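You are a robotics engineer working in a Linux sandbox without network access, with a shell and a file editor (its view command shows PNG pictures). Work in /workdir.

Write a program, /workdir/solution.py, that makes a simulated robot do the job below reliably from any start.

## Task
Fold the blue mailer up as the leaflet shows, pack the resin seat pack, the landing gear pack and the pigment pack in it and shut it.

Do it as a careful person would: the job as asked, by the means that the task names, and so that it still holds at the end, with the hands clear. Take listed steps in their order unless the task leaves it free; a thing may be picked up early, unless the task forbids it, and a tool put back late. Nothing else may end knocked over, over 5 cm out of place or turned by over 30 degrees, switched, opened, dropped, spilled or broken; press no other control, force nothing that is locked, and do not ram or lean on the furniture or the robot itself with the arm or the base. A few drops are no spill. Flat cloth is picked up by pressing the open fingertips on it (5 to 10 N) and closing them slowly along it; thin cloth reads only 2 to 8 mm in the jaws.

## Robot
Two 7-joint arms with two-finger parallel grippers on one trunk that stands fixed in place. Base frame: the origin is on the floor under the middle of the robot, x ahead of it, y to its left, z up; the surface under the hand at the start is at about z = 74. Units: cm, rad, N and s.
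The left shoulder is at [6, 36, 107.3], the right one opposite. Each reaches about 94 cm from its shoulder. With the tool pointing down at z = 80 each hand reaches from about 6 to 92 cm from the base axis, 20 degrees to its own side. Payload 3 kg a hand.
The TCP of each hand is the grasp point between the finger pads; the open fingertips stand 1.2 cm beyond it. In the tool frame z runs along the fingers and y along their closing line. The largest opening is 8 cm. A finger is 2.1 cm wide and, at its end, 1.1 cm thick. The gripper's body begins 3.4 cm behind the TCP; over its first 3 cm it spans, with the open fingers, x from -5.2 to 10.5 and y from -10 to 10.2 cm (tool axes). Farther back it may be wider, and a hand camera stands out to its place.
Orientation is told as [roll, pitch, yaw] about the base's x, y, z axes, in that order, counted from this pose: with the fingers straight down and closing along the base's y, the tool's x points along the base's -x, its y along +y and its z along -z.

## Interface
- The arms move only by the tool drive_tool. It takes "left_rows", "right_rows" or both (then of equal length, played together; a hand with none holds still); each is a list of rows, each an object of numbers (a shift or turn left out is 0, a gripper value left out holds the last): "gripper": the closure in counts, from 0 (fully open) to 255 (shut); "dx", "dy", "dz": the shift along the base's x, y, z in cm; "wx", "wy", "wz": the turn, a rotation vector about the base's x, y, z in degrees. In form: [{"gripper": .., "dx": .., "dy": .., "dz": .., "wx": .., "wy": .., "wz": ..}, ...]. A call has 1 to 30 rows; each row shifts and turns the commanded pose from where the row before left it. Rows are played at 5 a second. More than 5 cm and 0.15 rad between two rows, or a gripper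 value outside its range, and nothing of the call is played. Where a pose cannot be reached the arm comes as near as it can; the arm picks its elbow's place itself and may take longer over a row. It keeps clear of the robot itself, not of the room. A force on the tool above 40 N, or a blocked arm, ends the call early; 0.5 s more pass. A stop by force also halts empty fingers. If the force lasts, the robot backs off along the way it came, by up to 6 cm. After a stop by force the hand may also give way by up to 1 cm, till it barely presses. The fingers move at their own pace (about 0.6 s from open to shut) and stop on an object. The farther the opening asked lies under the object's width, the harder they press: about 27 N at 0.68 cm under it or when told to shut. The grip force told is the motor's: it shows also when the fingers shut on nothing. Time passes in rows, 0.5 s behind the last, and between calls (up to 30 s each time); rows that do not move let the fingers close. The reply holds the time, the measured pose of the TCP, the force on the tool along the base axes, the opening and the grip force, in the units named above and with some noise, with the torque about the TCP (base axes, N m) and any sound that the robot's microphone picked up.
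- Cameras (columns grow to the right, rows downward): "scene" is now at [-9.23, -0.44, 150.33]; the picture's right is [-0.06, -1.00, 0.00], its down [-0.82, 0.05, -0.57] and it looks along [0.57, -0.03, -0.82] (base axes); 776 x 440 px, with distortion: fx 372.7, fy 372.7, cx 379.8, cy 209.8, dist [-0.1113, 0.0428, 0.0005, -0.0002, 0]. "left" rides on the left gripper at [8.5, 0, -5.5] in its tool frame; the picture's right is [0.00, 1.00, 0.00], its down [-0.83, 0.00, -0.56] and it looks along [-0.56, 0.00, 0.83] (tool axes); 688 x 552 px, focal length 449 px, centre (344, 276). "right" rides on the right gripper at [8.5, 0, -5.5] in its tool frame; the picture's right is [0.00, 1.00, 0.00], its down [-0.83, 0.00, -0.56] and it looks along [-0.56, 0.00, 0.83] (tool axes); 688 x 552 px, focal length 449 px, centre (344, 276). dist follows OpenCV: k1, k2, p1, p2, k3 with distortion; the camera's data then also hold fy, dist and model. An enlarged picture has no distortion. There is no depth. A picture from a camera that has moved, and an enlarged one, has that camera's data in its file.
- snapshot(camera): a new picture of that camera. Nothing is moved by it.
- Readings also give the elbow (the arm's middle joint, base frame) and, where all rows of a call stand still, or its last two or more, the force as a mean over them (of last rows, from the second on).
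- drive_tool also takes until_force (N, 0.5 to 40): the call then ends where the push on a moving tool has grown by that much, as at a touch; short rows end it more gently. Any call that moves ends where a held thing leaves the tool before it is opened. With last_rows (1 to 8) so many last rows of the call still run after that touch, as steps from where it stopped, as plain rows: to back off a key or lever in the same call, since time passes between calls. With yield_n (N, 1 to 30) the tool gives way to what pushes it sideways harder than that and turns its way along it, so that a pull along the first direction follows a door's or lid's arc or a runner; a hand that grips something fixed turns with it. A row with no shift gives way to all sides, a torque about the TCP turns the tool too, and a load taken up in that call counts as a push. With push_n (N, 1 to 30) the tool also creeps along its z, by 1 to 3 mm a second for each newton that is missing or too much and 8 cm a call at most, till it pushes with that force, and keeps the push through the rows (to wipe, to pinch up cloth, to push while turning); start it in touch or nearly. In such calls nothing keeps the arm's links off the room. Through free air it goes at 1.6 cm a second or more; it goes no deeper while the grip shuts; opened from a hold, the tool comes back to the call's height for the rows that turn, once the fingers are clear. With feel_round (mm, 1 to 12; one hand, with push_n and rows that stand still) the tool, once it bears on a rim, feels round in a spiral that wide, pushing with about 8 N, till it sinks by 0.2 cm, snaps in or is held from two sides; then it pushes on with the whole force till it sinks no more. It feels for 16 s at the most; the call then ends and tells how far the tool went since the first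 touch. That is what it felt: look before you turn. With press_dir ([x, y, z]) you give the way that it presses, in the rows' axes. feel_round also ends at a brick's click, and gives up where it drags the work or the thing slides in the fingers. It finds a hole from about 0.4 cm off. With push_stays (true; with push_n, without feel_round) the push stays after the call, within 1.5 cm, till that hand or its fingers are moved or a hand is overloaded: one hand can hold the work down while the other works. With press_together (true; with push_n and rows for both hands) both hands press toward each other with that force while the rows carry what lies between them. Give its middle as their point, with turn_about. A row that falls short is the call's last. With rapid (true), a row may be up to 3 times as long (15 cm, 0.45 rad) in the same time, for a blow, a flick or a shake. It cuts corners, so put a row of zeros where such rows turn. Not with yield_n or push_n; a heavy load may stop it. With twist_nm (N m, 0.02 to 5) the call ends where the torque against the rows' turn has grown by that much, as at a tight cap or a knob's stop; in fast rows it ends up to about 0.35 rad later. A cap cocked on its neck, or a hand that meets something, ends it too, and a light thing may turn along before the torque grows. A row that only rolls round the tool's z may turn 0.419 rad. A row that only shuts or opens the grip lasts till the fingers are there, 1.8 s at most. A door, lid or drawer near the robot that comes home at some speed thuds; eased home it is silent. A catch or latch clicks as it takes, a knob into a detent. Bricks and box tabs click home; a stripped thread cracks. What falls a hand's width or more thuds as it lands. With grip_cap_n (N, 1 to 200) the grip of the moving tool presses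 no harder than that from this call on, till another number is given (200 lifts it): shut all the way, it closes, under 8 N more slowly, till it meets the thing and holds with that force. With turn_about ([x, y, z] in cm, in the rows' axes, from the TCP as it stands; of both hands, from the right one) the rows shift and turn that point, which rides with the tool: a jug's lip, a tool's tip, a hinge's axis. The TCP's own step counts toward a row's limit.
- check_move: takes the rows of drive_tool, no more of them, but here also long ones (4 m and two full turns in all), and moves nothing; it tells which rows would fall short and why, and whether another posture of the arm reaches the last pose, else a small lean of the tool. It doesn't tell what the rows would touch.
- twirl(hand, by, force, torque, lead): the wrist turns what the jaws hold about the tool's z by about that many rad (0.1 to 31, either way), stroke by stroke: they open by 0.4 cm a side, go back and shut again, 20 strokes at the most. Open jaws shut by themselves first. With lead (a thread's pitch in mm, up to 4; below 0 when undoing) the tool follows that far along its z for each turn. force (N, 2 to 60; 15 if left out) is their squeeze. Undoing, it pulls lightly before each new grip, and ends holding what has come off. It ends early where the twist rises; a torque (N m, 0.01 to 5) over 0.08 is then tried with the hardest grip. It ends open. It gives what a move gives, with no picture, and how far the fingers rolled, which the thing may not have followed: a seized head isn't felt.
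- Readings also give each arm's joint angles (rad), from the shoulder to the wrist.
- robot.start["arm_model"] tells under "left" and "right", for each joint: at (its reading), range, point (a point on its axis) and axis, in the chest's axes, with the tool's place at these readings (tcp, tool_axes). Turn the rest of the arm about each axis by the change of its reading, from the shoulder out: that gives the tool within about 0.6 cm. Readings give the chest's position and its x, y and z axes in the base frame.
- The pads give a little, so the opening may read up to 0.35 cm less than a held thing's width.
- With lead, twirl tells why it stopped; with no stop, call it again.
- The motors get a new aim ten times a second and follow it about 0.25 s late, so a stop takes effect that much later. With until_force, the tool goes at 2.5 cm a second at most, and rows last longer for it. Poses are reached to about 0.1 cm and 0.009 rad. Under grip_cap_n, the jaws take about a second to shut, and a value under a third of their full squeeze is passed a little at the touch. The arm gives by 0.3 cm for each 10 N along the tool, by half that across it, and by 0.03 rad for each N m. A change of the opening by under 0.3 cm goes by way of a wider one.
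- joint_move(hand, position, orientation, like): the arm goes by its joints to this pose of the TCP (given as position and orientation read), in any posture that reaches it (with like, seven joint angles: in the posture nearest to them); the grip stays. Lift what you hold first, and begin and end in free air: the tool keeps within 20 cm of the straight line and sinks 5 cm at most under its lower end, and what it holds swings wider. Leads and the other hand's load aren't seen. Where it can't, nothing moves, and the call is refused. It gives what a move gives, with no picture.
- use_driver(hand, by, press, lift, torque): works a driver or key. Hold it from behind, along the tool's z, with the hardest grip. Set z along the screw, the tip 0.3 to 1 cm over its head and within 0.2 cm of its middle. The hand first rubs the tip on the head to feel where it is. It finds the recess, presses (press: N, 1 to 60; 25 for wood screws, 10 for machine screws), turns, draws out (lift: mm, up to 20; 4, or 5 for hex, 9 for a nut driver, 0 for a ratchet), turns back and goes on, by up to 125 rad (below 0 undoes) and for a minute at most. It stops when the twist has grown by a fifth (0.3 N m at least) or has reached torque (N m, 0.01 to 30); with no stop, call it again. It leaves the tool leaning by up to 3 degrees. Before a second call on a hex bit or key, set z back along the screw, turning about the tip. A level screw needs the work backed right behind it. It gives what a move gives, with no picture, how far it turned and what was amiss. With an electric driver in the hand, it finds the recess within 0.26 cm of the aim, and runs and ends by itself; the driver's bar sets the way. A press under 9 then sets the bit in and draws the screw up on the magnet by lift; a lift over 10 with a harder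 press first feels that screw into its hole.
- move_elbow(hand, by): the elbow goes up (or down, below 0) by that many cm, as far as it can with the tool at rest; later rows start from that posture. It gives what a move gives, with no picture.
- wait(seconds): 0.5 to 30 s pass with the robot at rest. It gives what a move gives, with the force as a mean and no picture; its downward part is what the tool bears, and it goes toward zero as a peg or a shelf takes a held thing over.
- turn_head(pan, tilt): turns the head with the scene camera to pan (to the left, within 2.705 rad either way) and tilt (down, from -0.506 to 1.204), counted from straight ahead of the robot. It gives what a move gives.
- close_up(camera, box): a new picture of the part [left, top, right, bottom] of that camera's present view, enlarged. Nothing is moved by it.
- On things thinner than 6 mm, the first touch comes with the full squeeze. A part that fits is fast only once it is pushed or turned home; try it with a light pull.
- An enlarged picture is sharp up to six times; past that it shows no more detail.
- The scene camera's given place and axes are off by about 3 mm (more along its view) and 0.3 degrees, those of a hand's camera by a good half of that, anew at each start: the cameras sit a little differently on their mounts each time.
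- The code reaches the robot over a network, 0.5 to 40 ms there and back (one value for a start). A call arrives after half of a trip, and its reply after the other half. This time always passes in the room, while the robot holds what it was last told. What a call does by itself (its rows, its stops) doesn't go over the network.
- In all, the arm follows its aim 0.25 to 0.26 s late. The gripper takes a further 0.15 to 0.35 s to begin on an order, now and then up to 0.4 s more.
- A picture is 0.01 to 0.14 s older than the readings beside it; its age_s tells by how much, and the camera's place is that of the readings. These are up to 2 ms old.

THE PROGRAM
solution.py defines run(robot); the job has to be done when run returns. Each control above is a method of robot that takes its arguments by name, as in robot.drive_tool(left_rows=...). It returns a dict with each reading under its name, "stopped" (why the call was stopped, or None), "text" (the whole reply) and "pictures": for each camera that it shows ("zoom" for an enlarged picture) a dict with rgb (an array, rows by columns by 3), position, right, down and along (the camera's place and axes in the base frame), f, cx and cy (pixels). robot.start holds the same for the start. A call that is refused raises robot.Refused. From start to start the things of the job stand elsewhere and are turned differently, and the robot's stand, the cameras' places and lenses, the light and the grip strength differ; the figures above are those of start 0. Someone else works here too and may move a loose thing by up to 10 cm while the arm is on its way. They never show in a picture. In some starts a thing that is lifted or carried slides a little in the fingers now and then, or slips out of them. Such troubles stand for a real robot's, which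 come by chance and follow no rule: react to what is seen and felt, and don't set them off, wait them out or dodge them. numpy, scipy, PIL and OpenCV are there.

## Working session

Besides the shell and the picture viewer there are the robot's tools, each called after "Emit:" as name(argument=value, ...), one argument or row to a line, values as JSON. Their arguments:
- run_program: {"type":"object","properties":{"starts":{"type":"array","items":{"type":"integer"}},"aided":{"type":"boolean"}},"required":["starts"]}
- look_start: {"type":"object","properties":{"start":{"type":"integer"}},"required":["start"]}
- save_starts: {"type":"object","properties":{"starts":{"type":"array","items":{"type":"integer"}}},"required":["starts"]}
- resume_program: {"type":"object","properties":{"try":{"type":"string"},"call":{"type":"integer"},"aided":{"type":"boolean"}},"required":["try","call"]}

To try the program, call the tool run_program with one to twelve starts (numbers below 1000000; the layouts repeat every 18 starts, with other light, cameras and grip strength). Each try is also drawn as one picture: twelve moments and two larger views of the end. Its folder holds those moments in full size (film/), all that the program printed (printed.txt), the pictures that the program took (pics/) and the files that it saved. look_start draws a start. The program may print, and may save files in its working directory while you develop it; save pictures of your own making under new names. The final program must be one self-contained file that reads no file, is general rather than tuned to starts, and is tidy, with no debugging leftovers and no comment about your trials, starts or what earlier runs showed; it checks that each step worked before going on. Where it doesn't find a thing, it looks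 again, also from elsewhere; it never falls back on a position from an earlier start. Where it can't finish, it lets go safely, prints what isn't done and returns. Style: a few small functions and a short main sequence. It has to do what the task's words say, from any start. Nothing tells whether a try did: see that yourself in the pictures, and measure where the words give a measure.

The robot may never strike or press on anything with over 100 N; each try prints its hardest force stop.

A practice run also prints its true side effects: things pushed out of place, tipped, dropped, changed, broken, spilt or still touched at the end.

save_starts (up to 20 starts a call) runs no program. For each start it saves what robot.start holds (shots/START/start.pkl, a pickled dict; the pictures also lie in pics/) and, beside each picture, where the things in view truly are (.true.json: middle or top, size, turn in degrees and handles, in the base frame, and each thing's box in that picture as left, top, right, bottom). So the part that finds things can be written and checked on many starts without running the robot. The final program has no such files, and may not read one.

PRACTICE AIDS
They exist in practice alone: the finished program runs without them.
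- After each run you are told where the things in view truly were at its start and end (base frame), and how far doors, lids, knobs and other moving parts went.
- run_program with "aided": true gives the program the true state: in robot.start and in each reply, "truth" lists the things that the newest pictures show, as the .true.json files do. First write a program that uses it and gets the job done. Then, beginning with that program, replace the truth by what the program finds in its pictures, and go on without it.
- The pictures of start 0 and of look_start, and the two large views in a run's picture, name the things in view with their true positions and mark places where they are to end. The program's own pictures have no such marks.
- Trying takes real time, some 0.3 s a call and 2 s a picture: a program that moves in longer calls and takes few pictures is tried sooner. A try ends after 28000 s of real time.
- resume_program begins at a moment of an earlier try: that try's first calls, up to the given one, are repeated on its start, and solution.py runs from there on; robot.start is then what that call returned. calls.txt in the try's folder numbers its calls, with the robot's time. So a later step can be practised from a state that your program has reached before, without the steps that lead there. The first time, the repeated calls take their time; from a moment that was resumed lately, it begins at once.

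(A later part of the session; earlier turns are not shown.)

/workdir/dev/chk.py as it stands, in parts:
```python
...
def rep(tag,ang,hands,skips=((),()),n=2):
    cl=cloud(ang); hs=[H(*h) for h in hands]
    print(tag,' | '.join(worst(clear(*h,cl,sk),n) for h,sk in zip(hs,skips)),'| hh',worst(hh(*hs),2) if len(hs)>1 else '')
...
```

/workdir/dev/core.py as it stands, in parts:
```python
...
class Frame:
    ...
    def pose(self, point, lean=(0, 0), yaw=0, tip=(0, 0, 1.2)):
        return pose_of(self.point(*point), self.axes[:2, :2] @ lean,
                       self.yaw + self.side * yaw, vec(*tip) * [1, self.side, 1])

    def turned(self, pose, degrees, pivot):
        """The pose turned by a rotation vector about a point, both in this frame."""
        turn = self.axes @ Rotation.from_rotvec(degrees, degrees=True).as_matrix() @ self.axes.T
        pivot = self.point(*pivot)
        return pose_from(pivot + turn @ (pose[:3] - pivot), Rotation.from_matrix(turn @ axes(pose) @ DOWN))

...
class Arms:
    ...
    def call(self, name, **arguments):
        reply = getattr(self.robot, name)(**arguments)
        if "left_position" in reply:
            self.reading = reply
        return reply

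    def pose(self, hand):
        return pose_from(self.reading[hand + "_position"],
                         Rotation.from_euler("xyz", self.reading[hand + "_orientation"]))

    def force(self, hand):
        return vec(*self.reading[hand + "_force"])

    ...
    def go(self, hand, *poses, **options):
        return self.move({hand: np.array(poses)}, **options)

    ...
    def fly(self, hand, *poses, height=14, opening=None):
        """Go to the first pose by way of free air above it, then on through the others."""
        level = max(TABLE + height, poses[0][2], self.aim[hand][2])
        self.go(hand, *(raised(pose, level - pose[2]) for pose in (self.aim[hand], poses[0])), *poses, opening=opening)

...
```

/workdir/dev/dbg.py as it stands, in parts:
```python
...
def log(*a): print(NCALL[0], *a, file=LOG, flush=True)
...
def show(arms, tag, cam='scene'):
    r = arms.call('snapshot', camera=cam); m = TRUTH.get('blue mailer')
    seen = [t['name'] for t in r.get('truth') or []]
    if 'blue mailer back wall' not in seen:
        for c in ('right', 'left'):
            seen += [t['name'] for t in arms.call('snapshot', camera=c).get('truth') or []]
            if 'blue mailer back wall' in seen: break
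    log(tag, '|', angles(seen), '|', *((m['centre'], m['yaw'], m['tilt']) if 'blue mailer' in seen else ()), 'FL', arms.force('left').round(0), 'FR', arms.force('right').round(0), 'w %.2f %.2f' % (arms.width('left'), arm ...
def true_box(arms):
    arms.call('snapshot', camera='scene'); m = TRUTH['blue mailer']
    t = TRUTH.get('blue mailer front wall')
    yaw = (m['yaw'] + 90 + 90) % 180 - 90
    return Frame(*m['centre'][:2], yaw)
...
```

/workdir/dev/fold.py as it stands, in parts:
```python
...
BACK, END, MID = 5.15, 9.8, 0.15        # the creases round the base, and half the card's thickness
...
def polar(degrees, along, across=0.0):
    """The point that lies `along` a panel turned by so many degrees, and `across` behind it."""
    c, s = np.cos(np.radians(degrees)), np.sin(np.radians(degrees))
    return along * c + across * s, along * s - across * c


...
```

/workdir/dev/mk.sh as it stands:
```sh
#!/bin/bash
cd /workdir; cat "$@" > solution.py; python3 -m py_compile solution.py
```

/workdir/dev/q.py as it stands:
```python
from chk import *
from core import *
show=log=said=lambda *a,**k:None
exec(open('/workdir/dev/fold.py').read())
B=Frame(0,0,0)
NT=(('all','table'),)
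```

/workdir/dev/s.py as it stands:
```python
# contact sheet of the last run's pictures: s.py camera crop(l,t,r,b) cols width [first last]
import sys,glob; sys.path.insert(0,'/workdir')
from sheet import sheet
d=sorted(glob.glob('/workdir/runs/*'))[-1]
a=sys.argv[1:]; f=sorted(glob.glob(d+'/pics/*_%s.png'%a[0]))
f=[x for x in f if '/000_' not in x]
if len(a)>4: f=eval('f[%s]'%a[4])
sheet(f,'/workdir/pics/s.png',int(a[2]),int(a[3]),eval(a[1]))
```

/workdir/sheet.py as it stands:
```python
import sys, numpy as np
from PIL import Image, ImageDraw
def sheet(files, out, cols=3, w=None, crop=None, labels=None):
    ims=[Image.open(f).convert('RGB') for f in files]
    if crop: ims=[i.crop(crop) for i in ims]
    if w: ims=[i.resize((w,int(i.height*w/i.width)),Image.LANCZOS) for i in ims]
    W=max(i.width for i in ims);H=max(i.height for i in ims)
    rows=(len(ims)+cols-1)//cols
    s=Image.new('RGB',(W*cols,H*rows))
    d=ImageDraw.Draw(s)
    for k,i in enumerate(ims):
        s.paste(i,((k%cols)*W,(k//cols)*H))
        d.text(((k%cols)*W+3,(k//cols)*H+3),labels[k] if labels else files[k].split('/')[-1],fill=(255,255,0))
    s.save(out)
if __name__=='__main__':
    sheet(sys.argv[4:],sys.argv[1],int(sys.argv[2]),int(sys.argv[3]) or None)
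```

View /workdir/pics/leaf.png

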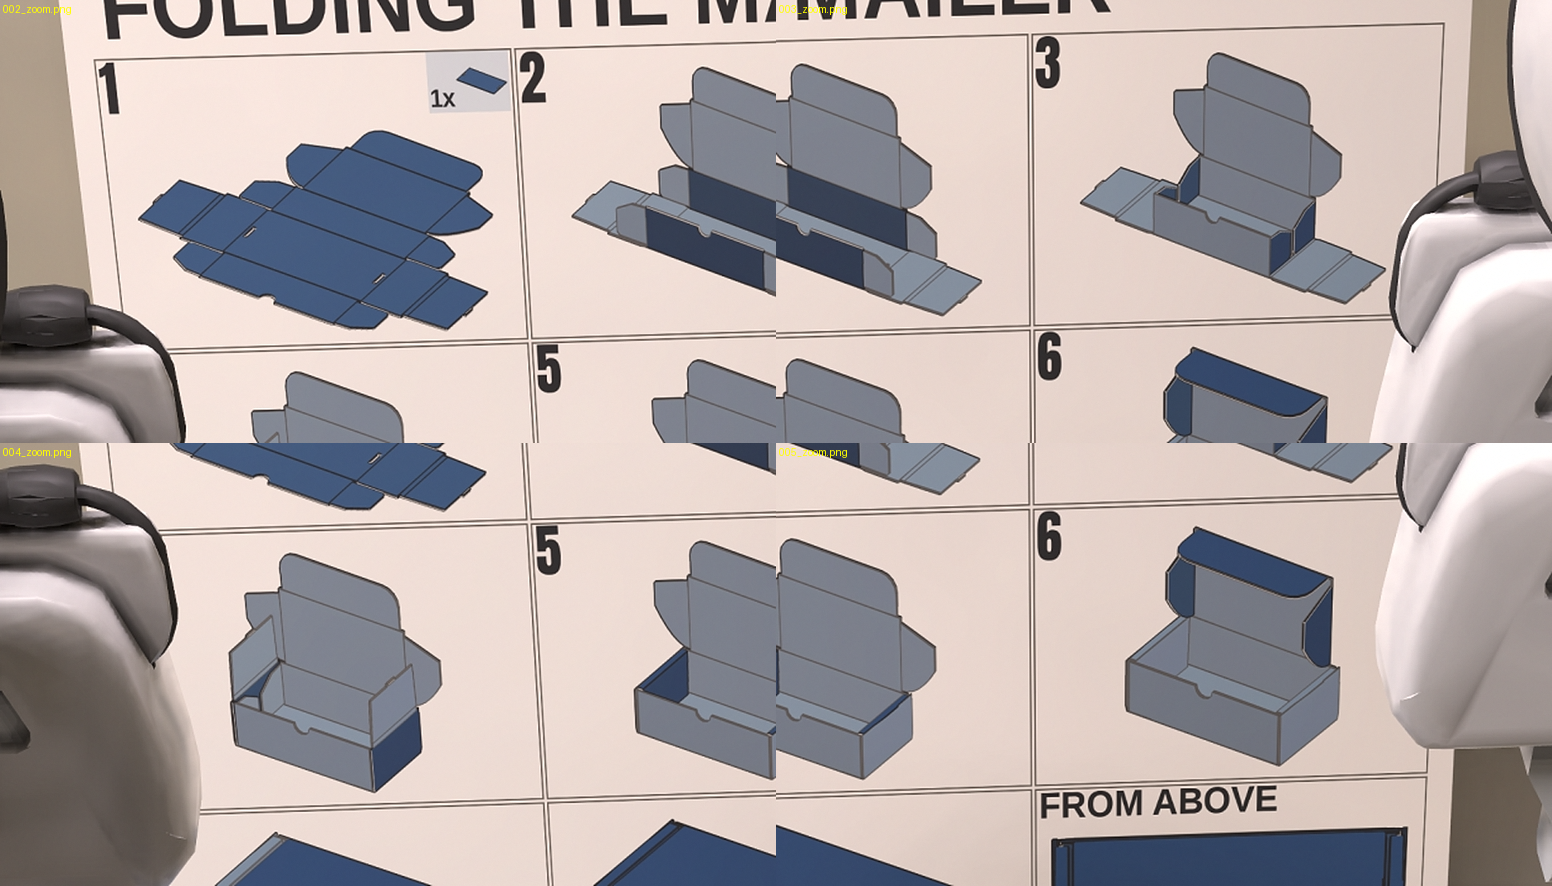

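View /workdir/start0/pics/000_scene.png

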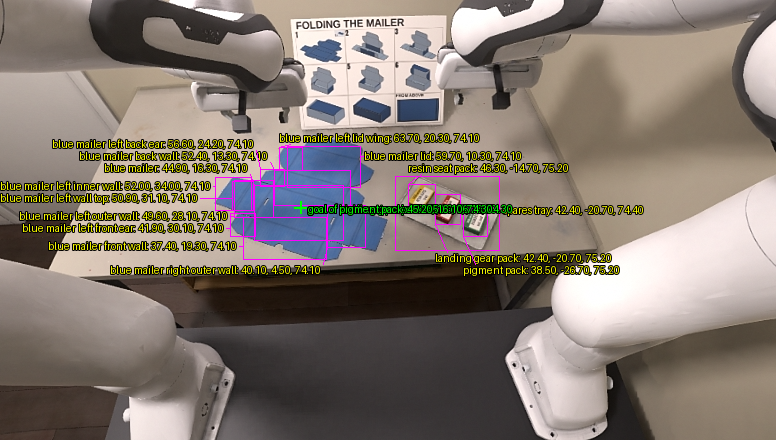

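```bash
cd /workdir; cat runs/056_start13/log.txt | cut -c1-220; echo; cat runs/057_start13/log.txt | cut -c1-250; cat dev/chk.py
```

```text
6 left -0.09999999999999432 [57.52 36.1  75.21 -0.1  -0.13  6.99] [-0.3 -0.9  2.4]
12 right -0.21469999999999345 [62.09 -1.65 75.2   0.23  0.03  6.88] [-2.1 -0.8  2.6]
15 pulled |  | [45.2, 16.6, 74.2] -90.0 0 FL [-0. -0. -1.] FR [ 0.  0. -1.] w 0.01 0.00
26 held | F=-2 | [45.2, 16.7, 74.2] -90.0 0 FL [ 1.  0. -0.] FR [-4. -7. 25.] w 0.01 6.55
28 rocked | F=-7 | [45.1, 16.8, 75.2] -90.0 10 FL [ 0.  0. -1.] FR [-2. -1.  6.] w 0.01 6.58
30 under | F=-7 Lw=-3 | [45.1, 16.7, 75.2] -91.0 10 FL [2. 2. 1.] FR [-4.  1.  6.] w 0.01 6.58
32 down | B=10 F=-2 lid=7 | [45.2, 16.7, 74.2] -91.0 0 FL [ 0.  1. -0.] FR [-4. -5. 22.] w 0.01 6.51
35 lid up | B=88 F=-2 lid=9 tuck flap=2 | [45.3, 16.7, 74.2] -91.0 0 FL [2. 1. 2.] FR [-4. -5. 21.] w 0.01 6.51
37 lid rest | B=46 F=-2 | [45.3, 16.7, 74.2] -91.0 0 FL [1. 0. 0.] FR [-3. -5. 22.] w 0.01 6.54
48 held | B=45 | [45.2, 16.6, 74.1] -91.0 0 FL [-5.  1. 27.] FR [-2. -1. -2.] w 0.01 7.93
51 1 [-4.9  0.2  8.4]
52 2 [-6.1  3.5 11.6]
54 front over | B=44 F=145 Lfe=-25 Rfe=-25 | [45.6, 16.5, 74.1] -89.0 0 FL [-0. -2. 23.] FR [-4.  3. 10.] w 0.01 7.96
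56 front back | B=44 F=86 Lfe=-11 Rfe=-11 | [45.6, 16.5, 74.1] -89.0 0 FL [-1. -2. 25.] FR [ 0. -0.  0.] w 0.01 7.96
56 [0.925, 0.485, 0.009, 2.161, -1.705, 0.368, 0.993]
70 carried | B=42 F=84 Lfe=-11 Rfe=-11 | [47.3, 26.9, 74.1] -90.0 0 FL [1. 0. 0.] FR [0. 1. 0.] w 0.01 4.99
83 behind | B=42 F=84 Rfe=-11 | [47.3, 26.9, 74.2] -90.0 0 FL [-1. -0.  0.] FR [-5. -3. 29.] w 0.01 6.41
85 back132 | B=127 F=84 Rfe=-11 lid=7 | [47.3, 26.9, 74.2] -90.0 0 FL [1. 0. 1.] FR [-5. -4. 28.] w 0.01 6.41
87 slid | B=132 F=84 Rfe=-11 | [47.3, 26.9, 74.2] -90.0 0 FL [1. 1. 3.] FR [-4. -3. 27.] w 0.01 6.41
88 1 [3.4 0.5 4.5]
89 2 [2.4 1.3 7.1]
90 3 [ 1.3 -0.6  9.1]
91 4 [ 3.4  1.9 10.8]
92 5 [ 3.3  1.2 13.2]
94 pressed | B=148 F=84 Lbe=-28 Rbe=-28 Rfe=-11 | [47.3, 27.0, 74.1] -90.0 0 FL [ 3.  1. 10.] FR [-4. -2. 27.] w 0.01 6.41
96 back rest | B=88 F=84 Rbe=-13 Rfe=-11 | [47.2, 27.0, 74.2] -90.0 0 FL [-0. -0. -0.] FR [-5. -0. 27.] w 0.01 6.41
110 ear150 | B=87 F=83 Lbe=-13 Lfe=157 Rbe=-13 Rfe=-11 | [47.5, 27.3, 74.2] -90.0 0 FL [1. 1. 0.] FR [-2. -1. 16.] w 4.99 0.28
114 ear pinched | B=86 F=84 Lbe=-13 Lfe=172 Rbe=-13 Rfe=-11 | [47.3, 27.4, 74.2] -89.0 0 FL [4. 1. 0.] FR [-3. -0. 15.] w 0.76 0.28
122 ear150 | B=86 F=85 Lbe=-13 Lfe=172 Rbe=-13 Rfe=141 | [47.1, 27.3, 74.2] -91.0 0 FL [ 1. -1. 18.] FR [ 0. -0. -0.] w 0.75 5.03
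126 ear pinched | B=86 F=85 Lbe=-13 Lfe=172 Rbe=-13 Rfe=172 | [47.1, 27.4, 74.2] -91.0 0 FL [ 1. -1. 17.] FR [ 0.  0. -0.] w 0.75 0.65
133 ears | B=86 F=85 Lfe=104 Rbe=-13 Rfe=172 | [46.9, 27.6, 74.2] -89.0 0 FL [-1.  0.  0.] FR [-3. -2. 15.] w 4.99 0.65 L j4 0.18
138 be60 | F=85 Lbe=53 Lfe=104 Rbe=-13 Rfe=172 | [46.9, 27.6, 74.2] -88.0 0 FL [ 1.  3. -1.] FR [-2. -1. 14.] w 7.00 0.65
140 be105 | F=86 Lbe=72 Lfe=104 Lw=8 Rbe=-13 Rfe=172 Ro=2 | [47.9, 26.9, 74.4] -95.0 1 FL [-0.  7.  0.] FR [ 2. -6. 14.] w 0.01 0.74
143 be122 | F=88 Lbe=79 Lfe=104 Lo=-4 Lw=12 Rbe=-13 Rfe=172 Ro=3 | [48.1, 26.6, 74.6] -97.0 3 FL [ 2. 10.  1.] FR [ 1. -9. 16.] w 0.01 0.83
145 be out | F=85 Lbe=43 Lfe=104 Rbe=-13 Rfe=172 | [47.1, 27.4, 74.2] -90.0 0 FL [1. 0. 0.] FR [-1. -3. 14.] w 0.01 0.62
148 lifted | B=72 F=71 Rbe=-13 Rfe=172 Ro=2 | [46.9, 27.3, 76.7] -89.0 8 FL [-1.  1.  0.] FR [ 1.  1. -1.] w 0.01 0.60 R j6 0.24
151 down | F=72 Lbe=43 Lfe=104 Li=6 Lo=11 Lt=7 Rbe=-13 Rfe=172 | [47.1, 27.6, 74.2] -89.0 0 FL [ 0. -1. -0.] FR [-2. -2.  9.] w 0.01 0.60
153 side60 | F=73 Lbe=68 Lfe=104 Li=8 Lo=54 Lt=9 Rbe=-12 Rfe=172 | [47.1, 27.6, 74.2] -89.0 0 FL [0. 1. 0.] FR [-0. -0.  8.] w 0.01 0.60
155 side87 | F=73 Lbe=85 Lfe=104 Li=8 Lo=82 Lt=8 Rfe=172 | [47.1, 27.6, 74.2] -89.0 0 FL [ 1.  1. -1.] FR [-2. -1. 11.] w 0.01 0.60
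157 turned | F=73 Lbe=86 Lfe=104 Li=6 Lo=84 Lt=7 Rfe=172 | [47.1, 27.6, 74.2] -89.0 0 FL [0. 0. 2.] FR [-0. -0. 10.] w 0.01 0.60
159 upright | F=90 Lbe=86 Lfe=104 Li=6 Lo=84 Lt=7 Rbe=-11 Rfe=172 | [47.1, 27.6, 74.2] -89.0 0 FL [0. 1. 1.] FR [ 2.  0. 12.] w 0.01 0.60
161 opened | F=90 Lbe=87 Lfe=104 Li=6 Lo=86 Lt=6 Rbe=-11 Rfe=172 | [47.0, 27.6, 74.1] -88.0 0 FL [-0.  1.  0.] FR [ 1. -1. 14.] w 4.49 0.60
163 over110 | F=90 Lbe=91 Lfe=104 Li=11 Lo=91 Lt=13 Rbe=-11 Rfe=172 | [47.0, 27.6, 74.2] -88.0 0 FL [ 0.  2. -2.] FR [ 1. -2. 12.] w 4.47 0.60
165 over135 | F=90 Lbe=92 Lfe=104 Li=14 Lo=91 Lt=33 Rbe=-11 Rfe=172 | [47.0, 27.6, 74.2] -88.0 0 FL [ 0.  2. -0.] FR [ 1. -1. 13.] w 4.43 0.60
167 over160 | F=90 Lbe=93 Lfe=104 Li=26 Lo=91 Lt=47 Rbe=-11 Rfe=172 | [47.0, 27.6, 74.1] -88.0 0 FL [-1.  2.  2.] FR [ 2.  0. 11.] w 4.50 0.60
169 roll6.2 | B=63 F=90 Lbe=95 Lfe=104 Li=32 Lo=91 Lt=60 Rfe=172 | [47.0, 27.6, 74.1] -88.0 0 FL [-1.  1.  3.] FR [ 2. -0. 11.] w 4.47 0.60
171 roll4.5 | B=63 F=90 Lbe=87 Lfe=103 Li=59 Lo=86 Lt=66 Rfe=172 | [47.0, 27.6, 74.1] -88.0 0 FL [-0. -3.  1.] FR [ 2. -0. 10.] w 4.08 0.60
173 roll2.8 | B=64 F=90 Lbe=92 Lfe=97 Li=84 Lo=90 Lt=61 Rfe=172 | [47.0, 27.6, 74.1] -88.0 0 FL [-0.  0.  4.] FR [ 2.  1. 11.] w 3.25 0.60
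174 FAILED a move was stopped: stopped in row 4 (left hand): the held thing left the tool; the commanded pose is now the measured one
174 ["left joints allow a turn about the tool's z of: [4.538, -2.967]", 'stopped in row 4 (left hand): the held thing left the tool; the commanded pose is now the measured one'] [0.415, 0.332, -0.302, 2.66, 0.599, 0.19, 

6 out | B=86 F=85 Lbe=-13 Lfe=104 Rbe=-13 Rfe=172 | [47.0, 27.8, 74.2] -89.0 0 FL [0. 1. 0.] FR [-2.  0. 14.] w 6.99 0.59
7 {'right back ear': array([  5.9, -11.6,   2.9])}
9 -15 | B=86 F=85 Lbe=-13 Lfe=104 Rfe=172 | [47.0, 27.8, 74.2] -89.0 0 FL [-0.  1. -0.] FR [-2. -0. 13.] w 6.99 0.59
10 {'right back ear': array([  5.9, -11.6,   2.9])}
12 15 | B=86 F=85 Lfe=104 Rfe=172 | [47.0, 27.8, 74.2] -89.0 0 FL [-0.  0.  1.] FR [-2. -2. 15.] w 6.99 0.59
13 {'right back ear': array([  5.9, -11.6,   2.9])}
15 40 | B=88 F=85 Lbe=24 Lfe=104 Rfe=172 | [47.0, 27.8, 74.2] -89.0 0 FL [2. 3. 0.] FR [-1. -0. 12.] w 7.04 0.59
16 {'right back ear': array([  5.9, -11.6,   2.9])}
18 60 | B=88 F=86 Lbe=47 Lfe=104 Rfe=172 | [46.9, 27.8, 74.3] -89.0 1 FL [ 2.  1. -1.] FR [-1. -2. 14.] w 7.04 0.59
19 {'right back ear': array([  5.9, -11.6,   2.9])}
21 75 | B=88 F=85 Lbe=65 Lfe=104 Rfe=172 | [47.2, 27.6, 74.2] -90.0 1 FL [ 0.  4. -0.] FR [-1. -2. 14.] w 4.62 0.58
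22 {'right back ear': array([  5.9, -11.6,   2.9])}
24 90 | B=88 F=85 Lbe=76 Lfe=104 Lw=3 Rfe=172 | [47.5, 27.4, 74.2] -92.0 0 FL [ 0.  7. -0.] FR [-2. -4. 14.] w 2.35 0.63
25 {'right back ear': array([  5.9, -11.6,   2.9])}
27 105 | B=86 F=85 Lbe=84 Lfe=104 Lw=5 Rfe=172 | [47.9, 27.2, 74.3] -94.0 1 FL [-0.  7. -0.] FR [ 1. -4. 14.] w 0.00 0.69
28 {'right back ear': array([  5.9, -11.6,   2.9])}
from geo import *
import core
from core import Frame, axes, vec
B=Frame(0,0,0)
def H(pose,w): return (pose[:3]-[0,0,74],axes(pose),w)
def rep(tag,ang,hands,skips=((),()),n=2):
    cl=cloud(ang); hs=[H(*h) for h in hands]
    print(tag,' | '.join(worst(clear(*h,cl,sk),n) for h,sk in zip(hs,skips)),'| hh',worst(hh(*hs),2) if len(hs)>1 else '')
def pic(items,views=((200,30),(270,0)),size=300,scale=7):
    from PIL import Image
    Image.fromarray(np.vstack([np.hstack([draw(a,[H(*h) for h in hs],az,el,size,scale) for a,hs in items]) for az,el in views])).save('/workdir/pics/s.png')
from kin import Arm
ARM={h:Arm(h) for h in ('left','right')}
def solve(h,pose,q=None):
    a=ARM[h]; q=a.at if q is None else q
    p0,R0,_,_=a.fk(q)
    from scipy.spatial.transform import Rotation as Rot
    return a.ik(pose[:3],axes(pose),q,60,0.02)
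def balls(h,q):
    a=ARM[h]; p,R,P,Z=a.fk(q)
    W=P[5]+Z[5]*np.linalg.lstsq(np.c_[Z[5],-Z[4]],P[4]-P[5],rcond=None)[0][0]
    f=Z[4]*np.sign(Z[4]@(W-P[3])); s=Z[5]*SG*(1 if h=="left" else -1)
    out=[]
    def cap(a,b,r1,r2):
        n=int(np.linalg.norm(b-a)/2)+2; out.extend(np.c_[np.linspace(a,b,n),np.linspace(r1,r2,n)])
    cap(W-s*.5,W+s*8,5.8,6.3); cap(W+s*8.5-f*2,W+s*6-f*15,5.4,3.8); cap(W+s*6-f*15,W-f*24,3.2,6); cap(W-f*24,W-f*38,6,6.5)
    cap(p-R[:,2]*16,p-R[:,2]*25,4.8,4.8); cap(p-R[:,2]*21,W,4.8,4.8)
    return np.array(out)
def armgap(hl,hr,ql=None,qr=None):
    (pl,wl),(pr,wr)=hl,hr
    ql,el=solve('left',pl,ql); qr,er=solve('right',pr,qr)
    bl,br=balls('left',ql),balls('right',qr)
    d={'arm-arm':(np.linalg.norm(bl[:,None,:3]-br[None,:,:3],axis=2)-bl[:,3,None]-br[None,:,3]).min()}
    for n,b,(po,w) in (('Larm-Rhand',bl,hr),('Rarm-Lhand',br,hl)):
        P=np.vstack([pa.pts for k,pa in parts(w).items() if k!='link6'])@axes(po).T+po[:3]
        d[n]=(np.linalg.norm(b[:,None,:3]-P[None],axis=2)-b[:,3,None]).min()
    k=min(d,key=d.get); return d[k],k,ql,qr,max(el,er)
_p,_R,_P,_Z=ARM['left'].fk(ARM['left'].at); SG=-np.sign(_Z[5][1])
def world(pose,edge,y,yaw=0):
    f=Frame(edge,y,yaw); return vec(*f.point(*(pose[:3]-[0,0,74])),*(f.axes[:2,:2]@pose[3:5]),pose[5]+yaw)
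def gaps(hl,hr,places=((36,18),(46,16),(56,16),(56,26))):
    out=[]
    for pl in places:
        g=armgap((world(hl[0],*pl),hl[1]),(world(hr[0],*pl),hr[1])); out.append('%5.1f%s%s'%(g[0],g[1][0],'!' if g[4]>.3 else ' '))
    return ' '.join(out)
def armpic(cases,place=(46,16),views=((180,35),(270,0)),size=330,scale=4.2):
    from PIL import Image
    rows=[]
    for az,el in views:
        row=[]
        for ang,hl,hr in cases:
            g=armgap((world(hl[0],*place),hl[1]),(world(hr[0],*place),hr[1])); c=A(-5,0,20)
            im=draw(ang,[H(*hl),H(*hr)],az,el,size,scale,c)
            f=-A(np.cos(np.radians(az))*np.cos(np.radians(el)),np.sin(np.radians(az))*np.cos(np.radians(el)),np.sin(np.radians(el))); r=unit(np.cross(f,[0,0,1])); d=np.cross(f,r)
            for h,q,col in (('left',g[2],(220,60,0)),('right',g[3],(0,140,0))):
                for b in balls(h,q):
                    v=b[:3]-A(*place,74)-c; cv2.circle(im,(int(v@r*scale+size/2),int(v@d*scale+size/2)),int(b[3]*scale),col,1)
            cv2.putText(im,'%.1f %s'%g[:2],(4,12),0,.4,(0,0,0)); row.append(im)
        rows.append(np.hstack(row))
    Image.fromarray(np.vstack(rows)).save('/workdir/pics/s.png')
def track(h,poses,q=None):
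    """follow poses continuously; worst margin"""
    a=ARM[h]; q=a.at if q is None else q; cur=core.pose_of(a.tcp,tip=(0,0,0)); out=[]
    for p in poses:
        for s in np.linspace(0,1,9)[1:]:
            x=cur+(p-cur)*s; q,e=a.ik(x[:3],axes(x),q,12,0.02)
        cur=p; m=a.margin(q); out.append('%s%.2f(j%d,q6 %.1f)'%('!%.0f '%e if e>.3 else '',m.min(),m.argmin()+1,q[5]))
    return ' '.join(out)
```

```bash
cd /workdir/dev; cat > /tmp/a.py <<'E'
import sys; sys.path.insert(0,'/workdir/dev')
from q import *
st=dict(front=85,back=88,fearL=104,fearR=172,bearR=-13)
def old(angle):
    y, x = polar(angle, 3.4, 1.1)
    opening = np.interp(angle, [60, 105], [7, 0])
    return B.pose((BACK - x, 9.45 + y, 1.5), (0, 44), 90, tip=(0, -opening / 2, 1.2)),opening
for a in (60,75,90,105,122): rep('old%d'%a,dict(st,bearL=a),[old(a)],[(('f','bearL'),)],3)
for lean,roll,z in ((55,10,2.3),(60,10,2.5),(65,8,2.8),(70,8,3.2),(75,8,3.6)):
    print(lean,roll,z)
    def at(x,y,w):
        p=B.pose((x,y,z),(0,lean),90,tip=(0,w/2,1.2))
        return B.turned(p,(0,roll,0),(x,y,z)),w
    for x,y,w,e in ((7.8,12.5,8,-13),(3.2,11.8,8,50),(2.3,8.0,8,115),(4.4,8.0,1.2,165)):
        rep('  ',dict(st,bearL=e),[at(x,y,w)],[(('f','bearL'),('f','back'))],4)
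E
python3 /tmp/a.py
```

```text
old60 fp/outerL 0.4 fm/outerL 0.5 fp/table 0.9 | hh 
old75 fp/outerL 0.5 fm/outerL 0.5 fp/table 0.9 | hh 
old90 fp/outerL 0.4 fm/outerL 0.4 fp/fearL 0.9 | hh 
old105 body/wingL 0.3 fp/outerL 0.5 fm/outerL 0.5 | hh 
old122 body/wingL -0.6 fp/base 0.5 fm/base 0.5 | hh 
55 10 2.3
   fm/table 0.0 block/table 0.2 body/table 1.0 fp/outerL 1.3 | hh 
   fm/table 0.0 block/table 0.2 block/innerL 0.4 body/table 1.0 | hh 
   fm/table 0.0 block/table 0.2 block/outerL 0.3 body/wingL 0.3 | hh 
   cam/lid -0.3 cam/wingL -0.3 body/wingL 0.1 cam/flap 0.1 | hh 
60 10 2.5
   block/table -0.3 fm/table 0.2 body/table 0.8 fp/outerL 1.4 | hh 
   block/table -0.3 block/innerL 0.1 fm/table 0.2 body/table 0.8 | hh 
   block/table -0.3 block/outerL -0.0 block/topL 0.1 fm/table 0.2 | hh 
   cam/wingL -0.3 cam/lid -0.2 block/outerL 0.2 stalk/wingL 0.3 | hh 
65 8 2.8
   block/table -0.4 fm/table 0.8 body/table 1.1 fp/outerL 1.6 | hh 
   block/table -0.4 block/innerL -0.1 fm/table 0.8 body/table 1.1 | hh 
   block/table -0.4 block/outerL -0.2 block/topL -0.1 block/innerL 0.2 | hh 
   cam/wingL -0.7 block/outerL 0.0 stalk/wingL 0.0 block/table 0.1 | hh 
70 8 3.2
   block/table -0.6 body/table 1.1 fm/table 1.1 fp/outerL 1.9 | hh 
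   block/table -0.6 block/innerL -0.3 body/table 1.1 fm/table 1.1 | hh 
   block/table -0.6 block/outerL -0.4 block/topL -0.2 block/innerL 0.0 | hh 
   cam/wingL -0.7 block/outerL -0.2 block/table -0.1 block/topL 0.0 | hh 
75 8 3.6
   block/table -0.8 body/table 1.1 fm/table 1.5 link7/table 1.8 | hh 
   block/table -0.8 block/innerL -0.3 body/table 1.1 cam/wingL 1.4 | hh 
   block/table -0.8 block/outerL -0.6 block/topL -0.4 block/innerL -0.2 | hh 
   cam/wingL -0.8 block/outerL -0.3 block/table -0.3 block/topL -0.1 | hh 
```

```bash
cd /workdir; cat > dev/t.py <<'E'
def main(arms):
    box = true_box(arms); hand = 'left'
    arms.aim['right'] = arms.pose('right')
    for lean, z in ((44, 1.5), (55, 2.4)):
        at = lambda y: box.pose((9.5, y, z), (0, lean), 90)
        arms.fly(hand, at(19), opening=0, height=8) if lean == 44 else arms.go(hand, at(15))
        for y in np.arange(13.5, 7.4, -.5):
            arms.go(hand, at(y), step=.5, still=3); f = arms.force(hand); log(lean, y, f, arms.reading['left_ft_torque'])
            if np.linalg.norm(f) > 4: break
        show(arms, 'touch'); arms.call('snapshot', camera='left')
        arms.go(hand, at(15))
E
dev/mk.sh dev/core.py dev/dbg.py dev/fold.py dev/t.py
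```

```text
(no output)
```

Emit:
resume_program(
  try="056_start13",
  call=133,
  aided=true,
)

```text
start 13: the program ran to its end; ended at 281 s after 30 calls; force stops 0; side effects: mailer front is still touched; mailer right front ear is still touched; picture: runs/058_start13/film.png
truly, at the start (base frame, cm): blue mailer middle [53.3, 16.5, 74.1], turned -83.0 degrees; resin seat pack middle [51.8, -32.4, 75.2], turned 169.0 degrees; blue mailer inside top [53.7, 16.5, 74.3], turned -83.0 degrees; landing gear pack middle [52.7, -25.3, 75.2], turned 172.0 degrees; pigment pack middle [53.7, -18.2, 75.2], turned 175.0 degrees; spares tray middle [52.7, -25.3, 74.4], turned 172.0 degrees; blue mailer left outer wall middle [51.7, 29.1, 74.1], turned to -0.0 degrees (shut 90.0, open 0.0); blue mailer front wall middle [45.4, 15.4, 74.1], turned to 0.0 degrees (shut 90.0, open 0.0); blue mailer left front ear middle [44.0, 27.1, 74.1], turned to -0.0 degrees (shut 90.0, open 0.0); blue mailer left wall top middle [51.3, 32.3, 74.1], turned to -0.0 degrees (shut 90.0, open 0.0); blue mailer left back ear middle [59.7, 29.1, 74.1], turned to 0.0 degrees (shut 90.0, open 0.0); blue mailer back wall middle [61.3, 17.5, 74.1], turned to -0.0 degrees (shut 90.0, open 0.0); blue mailer left inner wall middle [50.9, 35.5, 74.1], turned to -0.0 degrees (shut 90.0, open 0.0); blue mailer right inner wall middle [55.8, -2.5, 74.1], turned to -0.0 degrees (shut 90.0, open 0.0); blue mailer right front ear middle [47.0, 3.8, 74.1], turned to -0.0 degrees (shut 90.0, open 0.0); blue mailer right outer wall middle [55.0, 3.8, 74.1], turned to -0.0 degrees (shut 90.0, open 0.0)
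truly, at the end (base frame, cm): blue mailer middle [47.2, 27.6, 74.2], turned -90.0 degrees; resin seat pack middle [51.8, -32.4, 75.2], turned 169.0 degrees; blue mailer inside top [47.6, 27.6, 74.3], turned -90.0 degrees; landing gear pack middle [52.7, -25.3, 75.2], turned 172.0 degrees; pigment pack middle [53.7, -18.2, 75.2], turned 175.0 degrees; blue mailer right front ear middle [42.1, 20.4, 76.9], turned to 172.0 degrees (shut 90.0, open 0.0); blue mailer left back ear middle [53.1, 39.3, 76.9], turned to -10.3 degrees (shut 90.0, open 0.0); blue mailer front wall middle [41.8, 27.6, 77.0], turned to 84.5 degrees (shut 90.0, open 0.0); blue mailer right outer wall middle [47.2, 14.9, 74.2], turned to 0.8 degrees (shut 90.0, open 0.0); blue mailer left wall top middle [47.2, 43.6, 74.2], turned to 0.0 degrees (shut 90.0, open 0.0); blue mailer left lid wing middle [53.4, 38.4, 84.9], turned to 0.1 degrees (shut 90.0, open 0.0); blue mailer left inner wall middle [47.2, 46.8, 74.2], turned to 0.0 degrees (shut 90.0, open 0.0); blue mailer left outer wall middle [47.2, 40.4, 74.2], turned to 0.1 degrees (shut 90.0, open 0.0); blue mailer back wall middle [52.7, 27.6, 77.1], turned to 84.2 degrees (shut 90.0, open 0.0); blue mailer left front ear middle [44.0, 36.6, 77.1], turned to 103.5 degrees (shut 90.0, open 0.0); blue mailer lid middle [53.4, 27.6, 84.9], turned to 0.8 degrees (shut 90.0, open 0.0)
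truly, parts that move: blue mailer left outer wall turns from 90 (shut) to 0 (open) degrees: -0 at the start, -0 to 0.2 on the way, 0.1 at the end; blue mailer front wall turns from 90 (shut) to 0 (open) degrees: 0 at the start, 0 to 85.9 on the way, 84.5 at the end; blue mailer left front ear turns from 90 (shut) to 0 (open) degrees: -0 at the start, -0 to 103.5 on the way, 103.5 at the end; blue mailer left wall top turns from 90 (shut) to 0 (open) degrees: -0 at the start, -0 to -0 on the way, 0 at the end; blue mailer left back ear turns from 90 (shut) to 0 (open) degrees: 0 at the start, -13.1 to 0 on the way, -10.3 at the end; blue mailer back wall turns from 90 (shut) to 0 (open) degrees: -0 at the start, -0 to 86.1 on the way, 84.2 at the end; blue mailer left inner wall turns from 90 (shut) to 0 (open) degrees: -0 at the start, -0 to -0 on the way, 0 at the end; blue mailer right inner wall turns from 90 (shut) to 0 (open) degrees: -0 at the start, -0 to 0.3 on the way, 0.3 at the end
```

```bash
cd /workdir; d=$(ls -d runs/*|tail -1); cat $d/log.txt
```

```text
4 44 13.5 [0.3 0.  0.1] [0.01, 0.01, -0.01]
5 44 13.0 [0.2 0.2 0.6] [0.02, -0.06, -0.02]
6 44 12.5 [ 0.  -0.5 -0.4] [0.0, -0.01, -0.01]
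7 44 12.0 [-0.4  0.3 -0.9] [-0.03, -0.01, -0.04]
8 44 11.5 [-0.1  0.5  0.7] [-0.08, -0.03, -0.08]
9 44 11.0 [ 0.6  2.2 -0.2] [-0.21, -0.01, -0.13]
10 44 10.5 [ 0.   3.8 -0.9] [-0.34, -0.04, -0.18]
11 44 10.0 [-0.1  5.5 -0.4] [-0.44, -0.02, -0.18]
14 touch | B=85 F=86 Lbe=-10 Lfe=104 Lw=4 Rbe=-13 Rfe=172 | [47.5, 27.5, 74.3] -92.0 1 FL [-0.  6. -0.] FR [-1. -2. 14.] w 0.00 0.61
18 55 13.5 [0.6 1.1 0.2] [0.0, 0.01, 0.01]
19 55 13.0 [-0.2  1.  -0.6] [0.04, 0.02, 0.04]
20 55 12.5 [0.7 0.2 0. ] [-0.03, 0.01, -0.03]
21 55 12.0 [-0.8  0.   0.3] [-0.01, -0.03, -0.01]
22 55 11.5 [ 0.9  0.7 -0.3] [-0.02, 0.02, 0.01]
23 55 11.0 [1.  0.1 0.3] [-0.03, -0.01, 0.01]
24 55 10.5 [ 0.   0.4 -0.3] [-0.02, 0.01, -0.01]
25 55 10.0 [ 0.3 -1.6 -0.2] [-0.01, 0.03, 0.02]
26 55 9.5 [-0.9  2.  -1.1] [-0.12, -0.02, -0.06]
27 55 9.0 [-0.8  4.6 -0.1] [-0.18, -0.01, -0.19]
28 touch | B=85 F=86 Lbe=-5 Lfe=104 Rfe=172 | [47.4, 27.5, 74.3] -91.0 1 FL [-1.  5. -0.] FR [ 0. -2. 14.] w 0.00 0.59
```

```bash
cd /workdir; ls runs/058_start13/pics runs/058_start13/film; python3 dev/s.py scene "(60,60,360,270)" 2 750
```

```text
runs/058_start13/film:
00_243s.png
01_243s.png
02_243s.png
03_243s.png
04_257s.png
05_257s.png
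06_263s.png
07_263s.png
08_279s.png
09_280s.png
10_280s.png
11_281s.png

runs/058_start13/pics:
163_scene.json
163_scene.png
164_scene.json
164_scene.png
176_scene.json
176_scene.png
177_right.json
177_right.png
178_left.json
178_left.png
179_left.json
179_left.png
193_scene.json
193_scene.png
194_left.json
194_left.png
```

View /workdir/pics/s.png

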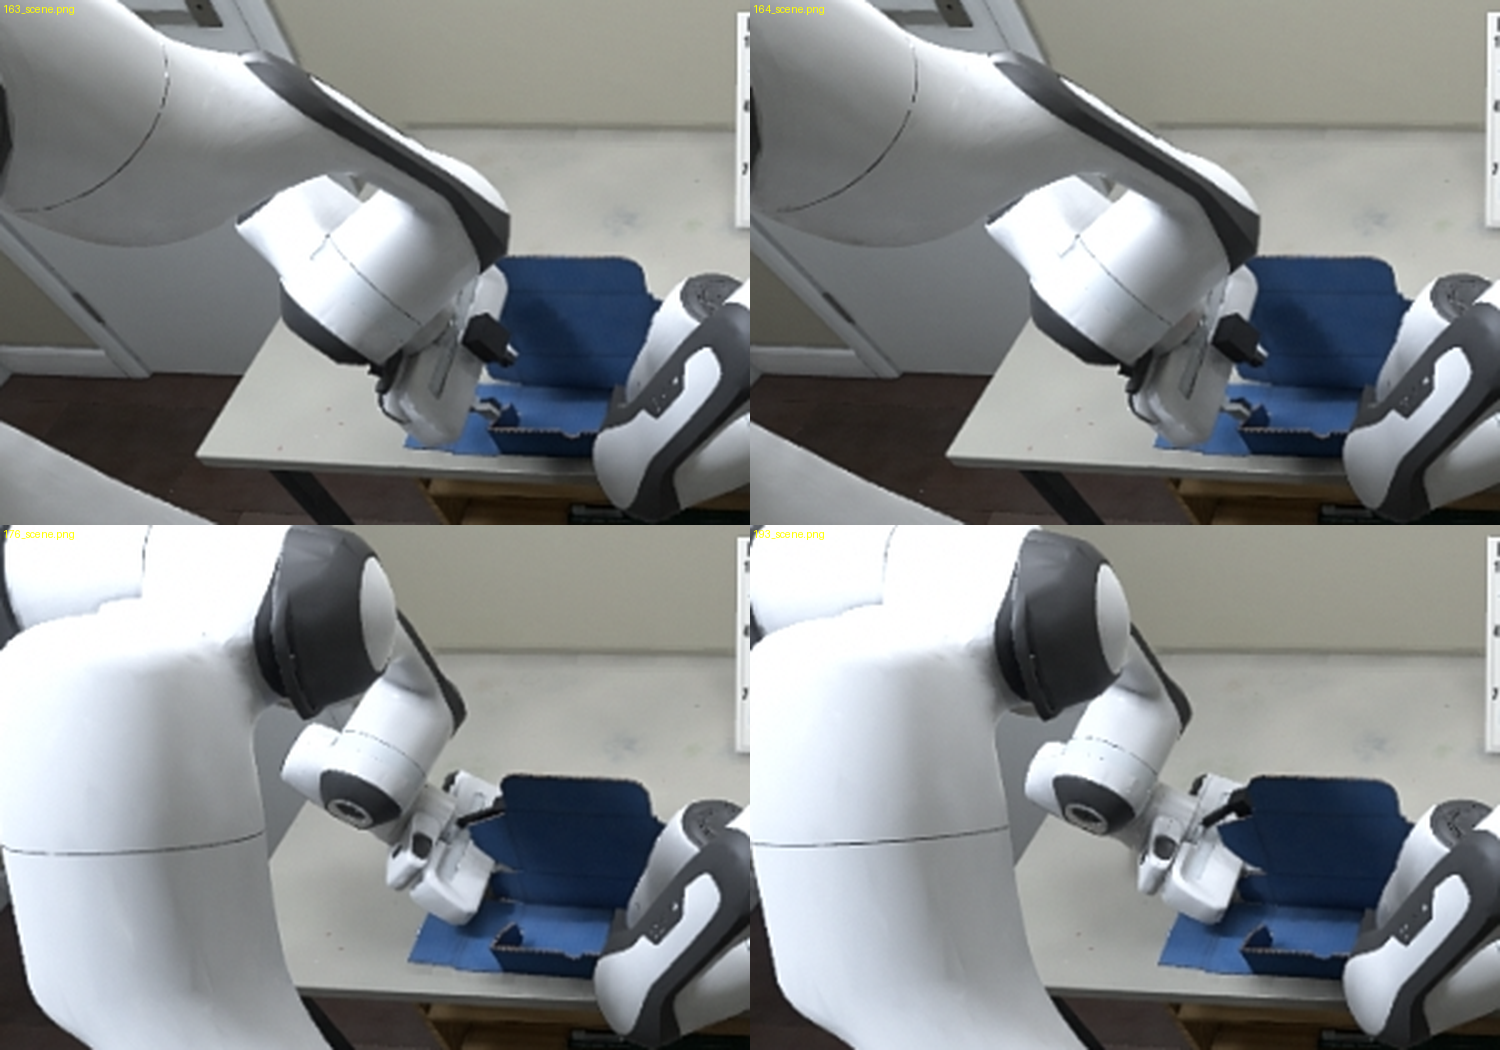

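```bash
cd /workdir; cat > dev/t.py <<'E'
def main(arms):
    box = true_box(arms); hand = 'left'
    arms.aim['right'] = arms.pose('right')
    arms.fly(hand, box.pose((10, 27, 8), yaw=90), opening=0, height=14)
    for off in (3, 5.5, 8.5, -3.5, -6):
        for z in (7.6, 5.6, 3):
            at = lambda x: box.pose((6.0 + off, 13.55 + x, z), yaw=90)
            if z > 7: arms.go(hand, arms.aim[hand] + [0, 10, 0, 0, 0, 0], at(14))
            arms.go(hand, at(7))
            out = []
            for x in np.arange(6, 1, -.5):
                arms.go(hand, at(x), step=.5, still=2); f = arms.force(hand); out.append('%.1f:%.1f' % (x, f[1]))
                if f[1] > 2.8: break
            log(off, z, out[-3:], f, arms.reading['left_ft_torque'])
            arms.go(hand, at(7))
    show(arms, 'end')
E
dev/mk.sh dev/core.py dev/dbg.py dev/fold.py dev/t.py
```

```text
(no output)
```

Emit:
resume_program(
  try="056_start13",
  call=133,
  aided=true,
)

```text
start 13: the program ran to its end; ended at 407 s after 135 calls; force stops 0; side effects: mailer front is still touched; mailer right front ear is still touched; picture: runs/059_start13/film.png
truly, at the start (base frame, cm): blue mailer middle [53.3, 16.5, 74.1], turned -83.0 degrees; resin seat pack middle [51.8, -32.4, 75.2], turned 169.0 degrees; blue mailer inside top [53.7, 16.5, 74.3], turned -83.0 degrees; landing gear pack middle [52.7, -25.3, 75.2], turned 172.0 degrees; pigment pack middle [53.7, -18.2, 75.2], turned 175.0 degrees; spares tray middle [52.7, -25.3, 74.4], turned 172.0 degrees; blue mailer left outer wall middle [51.7, 29.1, 74.1], turned to -0.0 degrees (shut 90.0, open 0.0); blue mailer front wall middle [45.4, 15.4, 74.1], turned to 0.0 degrees (shut 90.0, open 0.0);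 blue mailer left front ear middle [44.0, 27.1, 74.1], turned to -0.0 degrees (shut 90.0, open 0.0); blue mailer left wall top middle [51.3, 32.3, 74.1], turned to -0.0 degrees (shut 90.0, open 0.0); blue mailer left back ear middle [59.7, 29.1, 74.1], turned to 0.0 degrees (shut 90.0, open 0.0); blue mailer back wall middle [61.3, 17.5, 74.1], turned to -0.0 degrees (shut 90.0, open 0.0); blue mailer left inner wall middle [50.9, 35.5, 74.1], turned to -0.0 degrees (shut 90.0, open 0.0); blue mailer right inner wall middle [55.8, -2.5, 74.1], turned to -0.0 degrees (shut 90.0, open 0.0); blue mailer right front ear middle [47.0, 3.8, 74.1], turned to -0.0 degrees (shut 90.0, open 0.0); blue mailer right outer wall middle [55.0, 3.8, 74.1], turned to -0.0 degrees (shut 90.0, open 0.0)
truly, at the end (base frame, cm): blue mailer middle [47.2, 27.8, 74.2], turned -90.0 degrees; resin seat pack middle [51.8, -32.4, 75.2], turned 169.0 degrees; blue mailer inside top [47.6, 27.8, 74.3], turned -90.0 degrees; landing gear pack middle [52.7, -25.3, 75.2], turned 172.0 degrees; pigment pack middle [53.7, -18.2, 75.2], turned 175.0 degrees; blue mailer right front ear middle [42.1, 20.5, 76.9], turned to 172.0 degrees (shut 90.0, open 0.0); blue mailer left inner wall middle [47.1, 46.9, 74.2], turned to 0.0 degrees (shut 90.0, open 0.0); blue mailer left wall top middle [47.1, 43.8, 74.2], turned to -0.0 degrees (shut 90.0, open 0.0); blue mailer right outer wall middle [47.2, 15.1, 74.2], turned to 0.5 degrees (shut 90.0, open 0.0); blue mailer front wall middle [41.7, 27.8, 77.0], turned to 84.6 degrees (shut 90.0, open 0.0); blue mailer left outer wall middle [47.1, 40.6, 74.2], turned to 0.2 degrees (shut 90.0, open 0.0); blue mailer right wall top middle [47.2, 11.8, 74.2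], turned to -0.0 degrees (shut 90.0, open 0.0); blue mailer left back ear middle [53.8, 39.5, 76.5], turned to -13.0 degrees (shut 90.0, open 0.0); blue mailer left front ear middle [43.9, 36.8, 77.1], turned to 103.4 degrees (shut 90.0, open 0.0); blue mailer back wall middle [53.4, 27.8, 76.9], turned to 67.9 degrees (shut 90.0, open 0.0); blue mailer left lid wing middle [56.3, 38.7, 84.2], turned to 0.5 degrees (shut 90.0, open 0.0)
truly, parts that move: blue mailer left outer wall turns from 90 (shut) to 0 (open) degrees: -0 at the start, -0 to 0.3 on the way, 0.2 at the end; blue mailer front wall turns from 90 (shut) to 0 (open) degrees: 0 at the start, 0 to 86.4 on the way, 84.6 at the end; blue mailer left front ear turns from 90 (shut) to 0 (open) degrees: -0 at the start, -0 to 103.5 on the way, 103.4 at the end; blue mailer left wall top turns from 90 (shut) to 0 (open) degrees: -0 at the start, -0 to -0 on the way, -0 at the end; blue mailer left back ear turns from 90 (shut) to 0 (open) degrees: 0 at the start, -13.1 to 0 on the way, -13 at the end; blue mailer back wall turns from 90 (shut) to 0 (open) degrees: -0 at the start, -0 to 86.1 on the way, 67.9 at the end; blue mailer left inner wall turns from 90 (shut) to 0 (open) degrees: -0 at the start, -0 to -0 on the way, 0 at the end; blue mailer right inner wall turns from 90 (shut) to 0 (open) degrees: -0 at the start, -0 to 0.3 on the way, 0.2 at the end
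```

```bash
cd /workdir; d=$(ls -d runs/*|tail -1); cat $d/log.txt
```

```text
12 3 7.6 ['3.5:0.1', '3.0:0.2', '2.5:3.6'] [ 0.4  3.6 -0.4] [-0.14, 0.0, -0.1]
19 3 5.6 ['5.0:-0.2', '4.5:0.4', '4.0:3.4'] [-0.4  3.4  0.2] [-0.22, -0.01, -0.04]
31 3 3 ['2.5:1.4', '2.0:1.8', '1.5:13.1'] [ 4.9 13.1 -1.7] [-1.02, 0.37, 0.23]
40 5.5 7.6 ['4.5:0.1', '4.0:2.1', '3.5:4.4'] [1.  4.4 2.2] [-0.25, 0.13, -0.13]
46 5.5 5.6 ['5.5:-0.5', '5.0:2.4', '4.5:3.5'] [-0.5  3.5  1.6] [-0.28, 0.12, -0.12]
54 5.5 3 ['4.5:1.0', '4.0:0.8', '3.5:3.8'] [0.4 3.8 1.9] [-0.3, 0.02, -0.04]
64 8.5 7.6 ['4.0:0.6', '3.5:0.4', '3.0:3.2'] [0.8 3.2 1.6] [-0.13, 0.08, -0.14]
71 8.5 5.6 ['5.0:0.1', '4.5:2.0', '4.0:4.6'] [0.5 4.6 0.8] [-0.29, 0.08, -0.24]
77 8.5 3 ['5.5:-0.9', '5.0:0.7', '4.5:3.5'] [0.  3.5 2.1] [-0.41, 0.13, -0.14]
88 -3.5 7.6 ['3.5:0.4', '3.0:2.8', '2.5:5.4'] [1.3 5.4 2.6] [-0.33, -0.19, 0.46]
95 -3.5 5.6 ['5.0:1.1', '4.5:2.7', '4.0:5.6'] [0.9 5.6 2.6] [-0.44, -0.12, 0.42]
100 -3.5 3 ['6.0:0.3', '5.5:-0.2', '5.0:4.0'] [0.7 4.  0. ] [-0.27, -0.06, 0.19]
111 -6 7.6 ['3.5:0.0', '3.0:2.8', '2.5:4.0'] [1.  4.  2.4] [-0.24, -0.17, 0.41]
121 -6 5.6 ['3.5:-0.1', '3.0:1.7', '2.5:4.3'] [1.2 4.3 1.7] [-0.19, -0.13, 0.43]
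131 -6 3 ['3.5:0.8', '3.0:2.5', '2.5:3.4'] [0.6 3.4 0.9] [-0.26, -0.1, 0.39]
135 end | B=68 F=85 Lbe=-13 Lfe=103 Rbe=-13 Rfe=172 | [47.2, 27.8, 74.2] -90.0 0 FL [1. 0. 0.] FR [-0. -2. 11.] w 0.00 0.55
```

```bash
cd /workdir; cat > dev/t.py <<'E'
def main(arms):
    box = true_box(arms); hand = 'left'
    arms.aim['right'] = arms.pose('right')
    arms.fly(hand, box.pose((6, 24, 11.5), (0, 60), 90), opening=0, height=14)
    def probe(tag, at, xs, k=1):
        arms.go(hand, at(xs[0])); out = []
        for x in xs:
            arms.go(hand, at(x), step=.4, still=2, touch=True); f = arms.force(hand); out.append('%.1f:%.1f' % (x, f[k]))
            if f[k] > 2.5: break
        log(tag, out[-3:], f, arms.reading['left_ft_torque']); show(arms, ''); arms.go(hand, at(xs[0]))
    for z in (12, 8.5):
        probe(z, lambda y: box.pose((5.9, y, z), (0, 90), 90), np.arange(17, 10, -.4))
    arms.go(hand, box.pose((6, 24, 11.5), (0, 60), 90))
    for lean, yaw in ((60, 90), (80, 90)):
        for roll in (0, 20):
            probe((lean, roll), lambda z: box.turned(box.pose((16, 14, z), (0, lean), yaw), (0, roll, 0), (16, 14, z)), np.arange(7.5, 0, -.3), 2)
E
dev/mk.sh dev/core.py dev/dbg.py dev/fold.py dev/t.py; cat > /tmp/a.py <<'E'
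import sys; sys.path.insert(0,'/workdir/dev')
from q import *
for lean in (60,80):
  for roll in (0,20):
    p=B.turned(B.pose((16,14,7.5),(0,lean),90),(0,roll,0),(16,14,7.5)); rep((lean,roll),dict(back=85,front=85),[(p,0)],n=4)
E
python3 /tmp/a.py
```

```text
(60, 0) body/wingL 2.6 block/table 5.8 body/bearL 6.1 body/lid 6.4 | hh 
(60, 20) body/wingL 3.7 body/table 4.8 block/table 5.1 fm/table 6.4 | hh 
(80, 0) block/table 3.4 body/wingL 4.0 body/bearL 4.9 link7/table 5.1 | hh 
(80, 20) block/table 2.8 body/table 3.0 body/wingL 4.5 link7/table 5.0 | hh 
```

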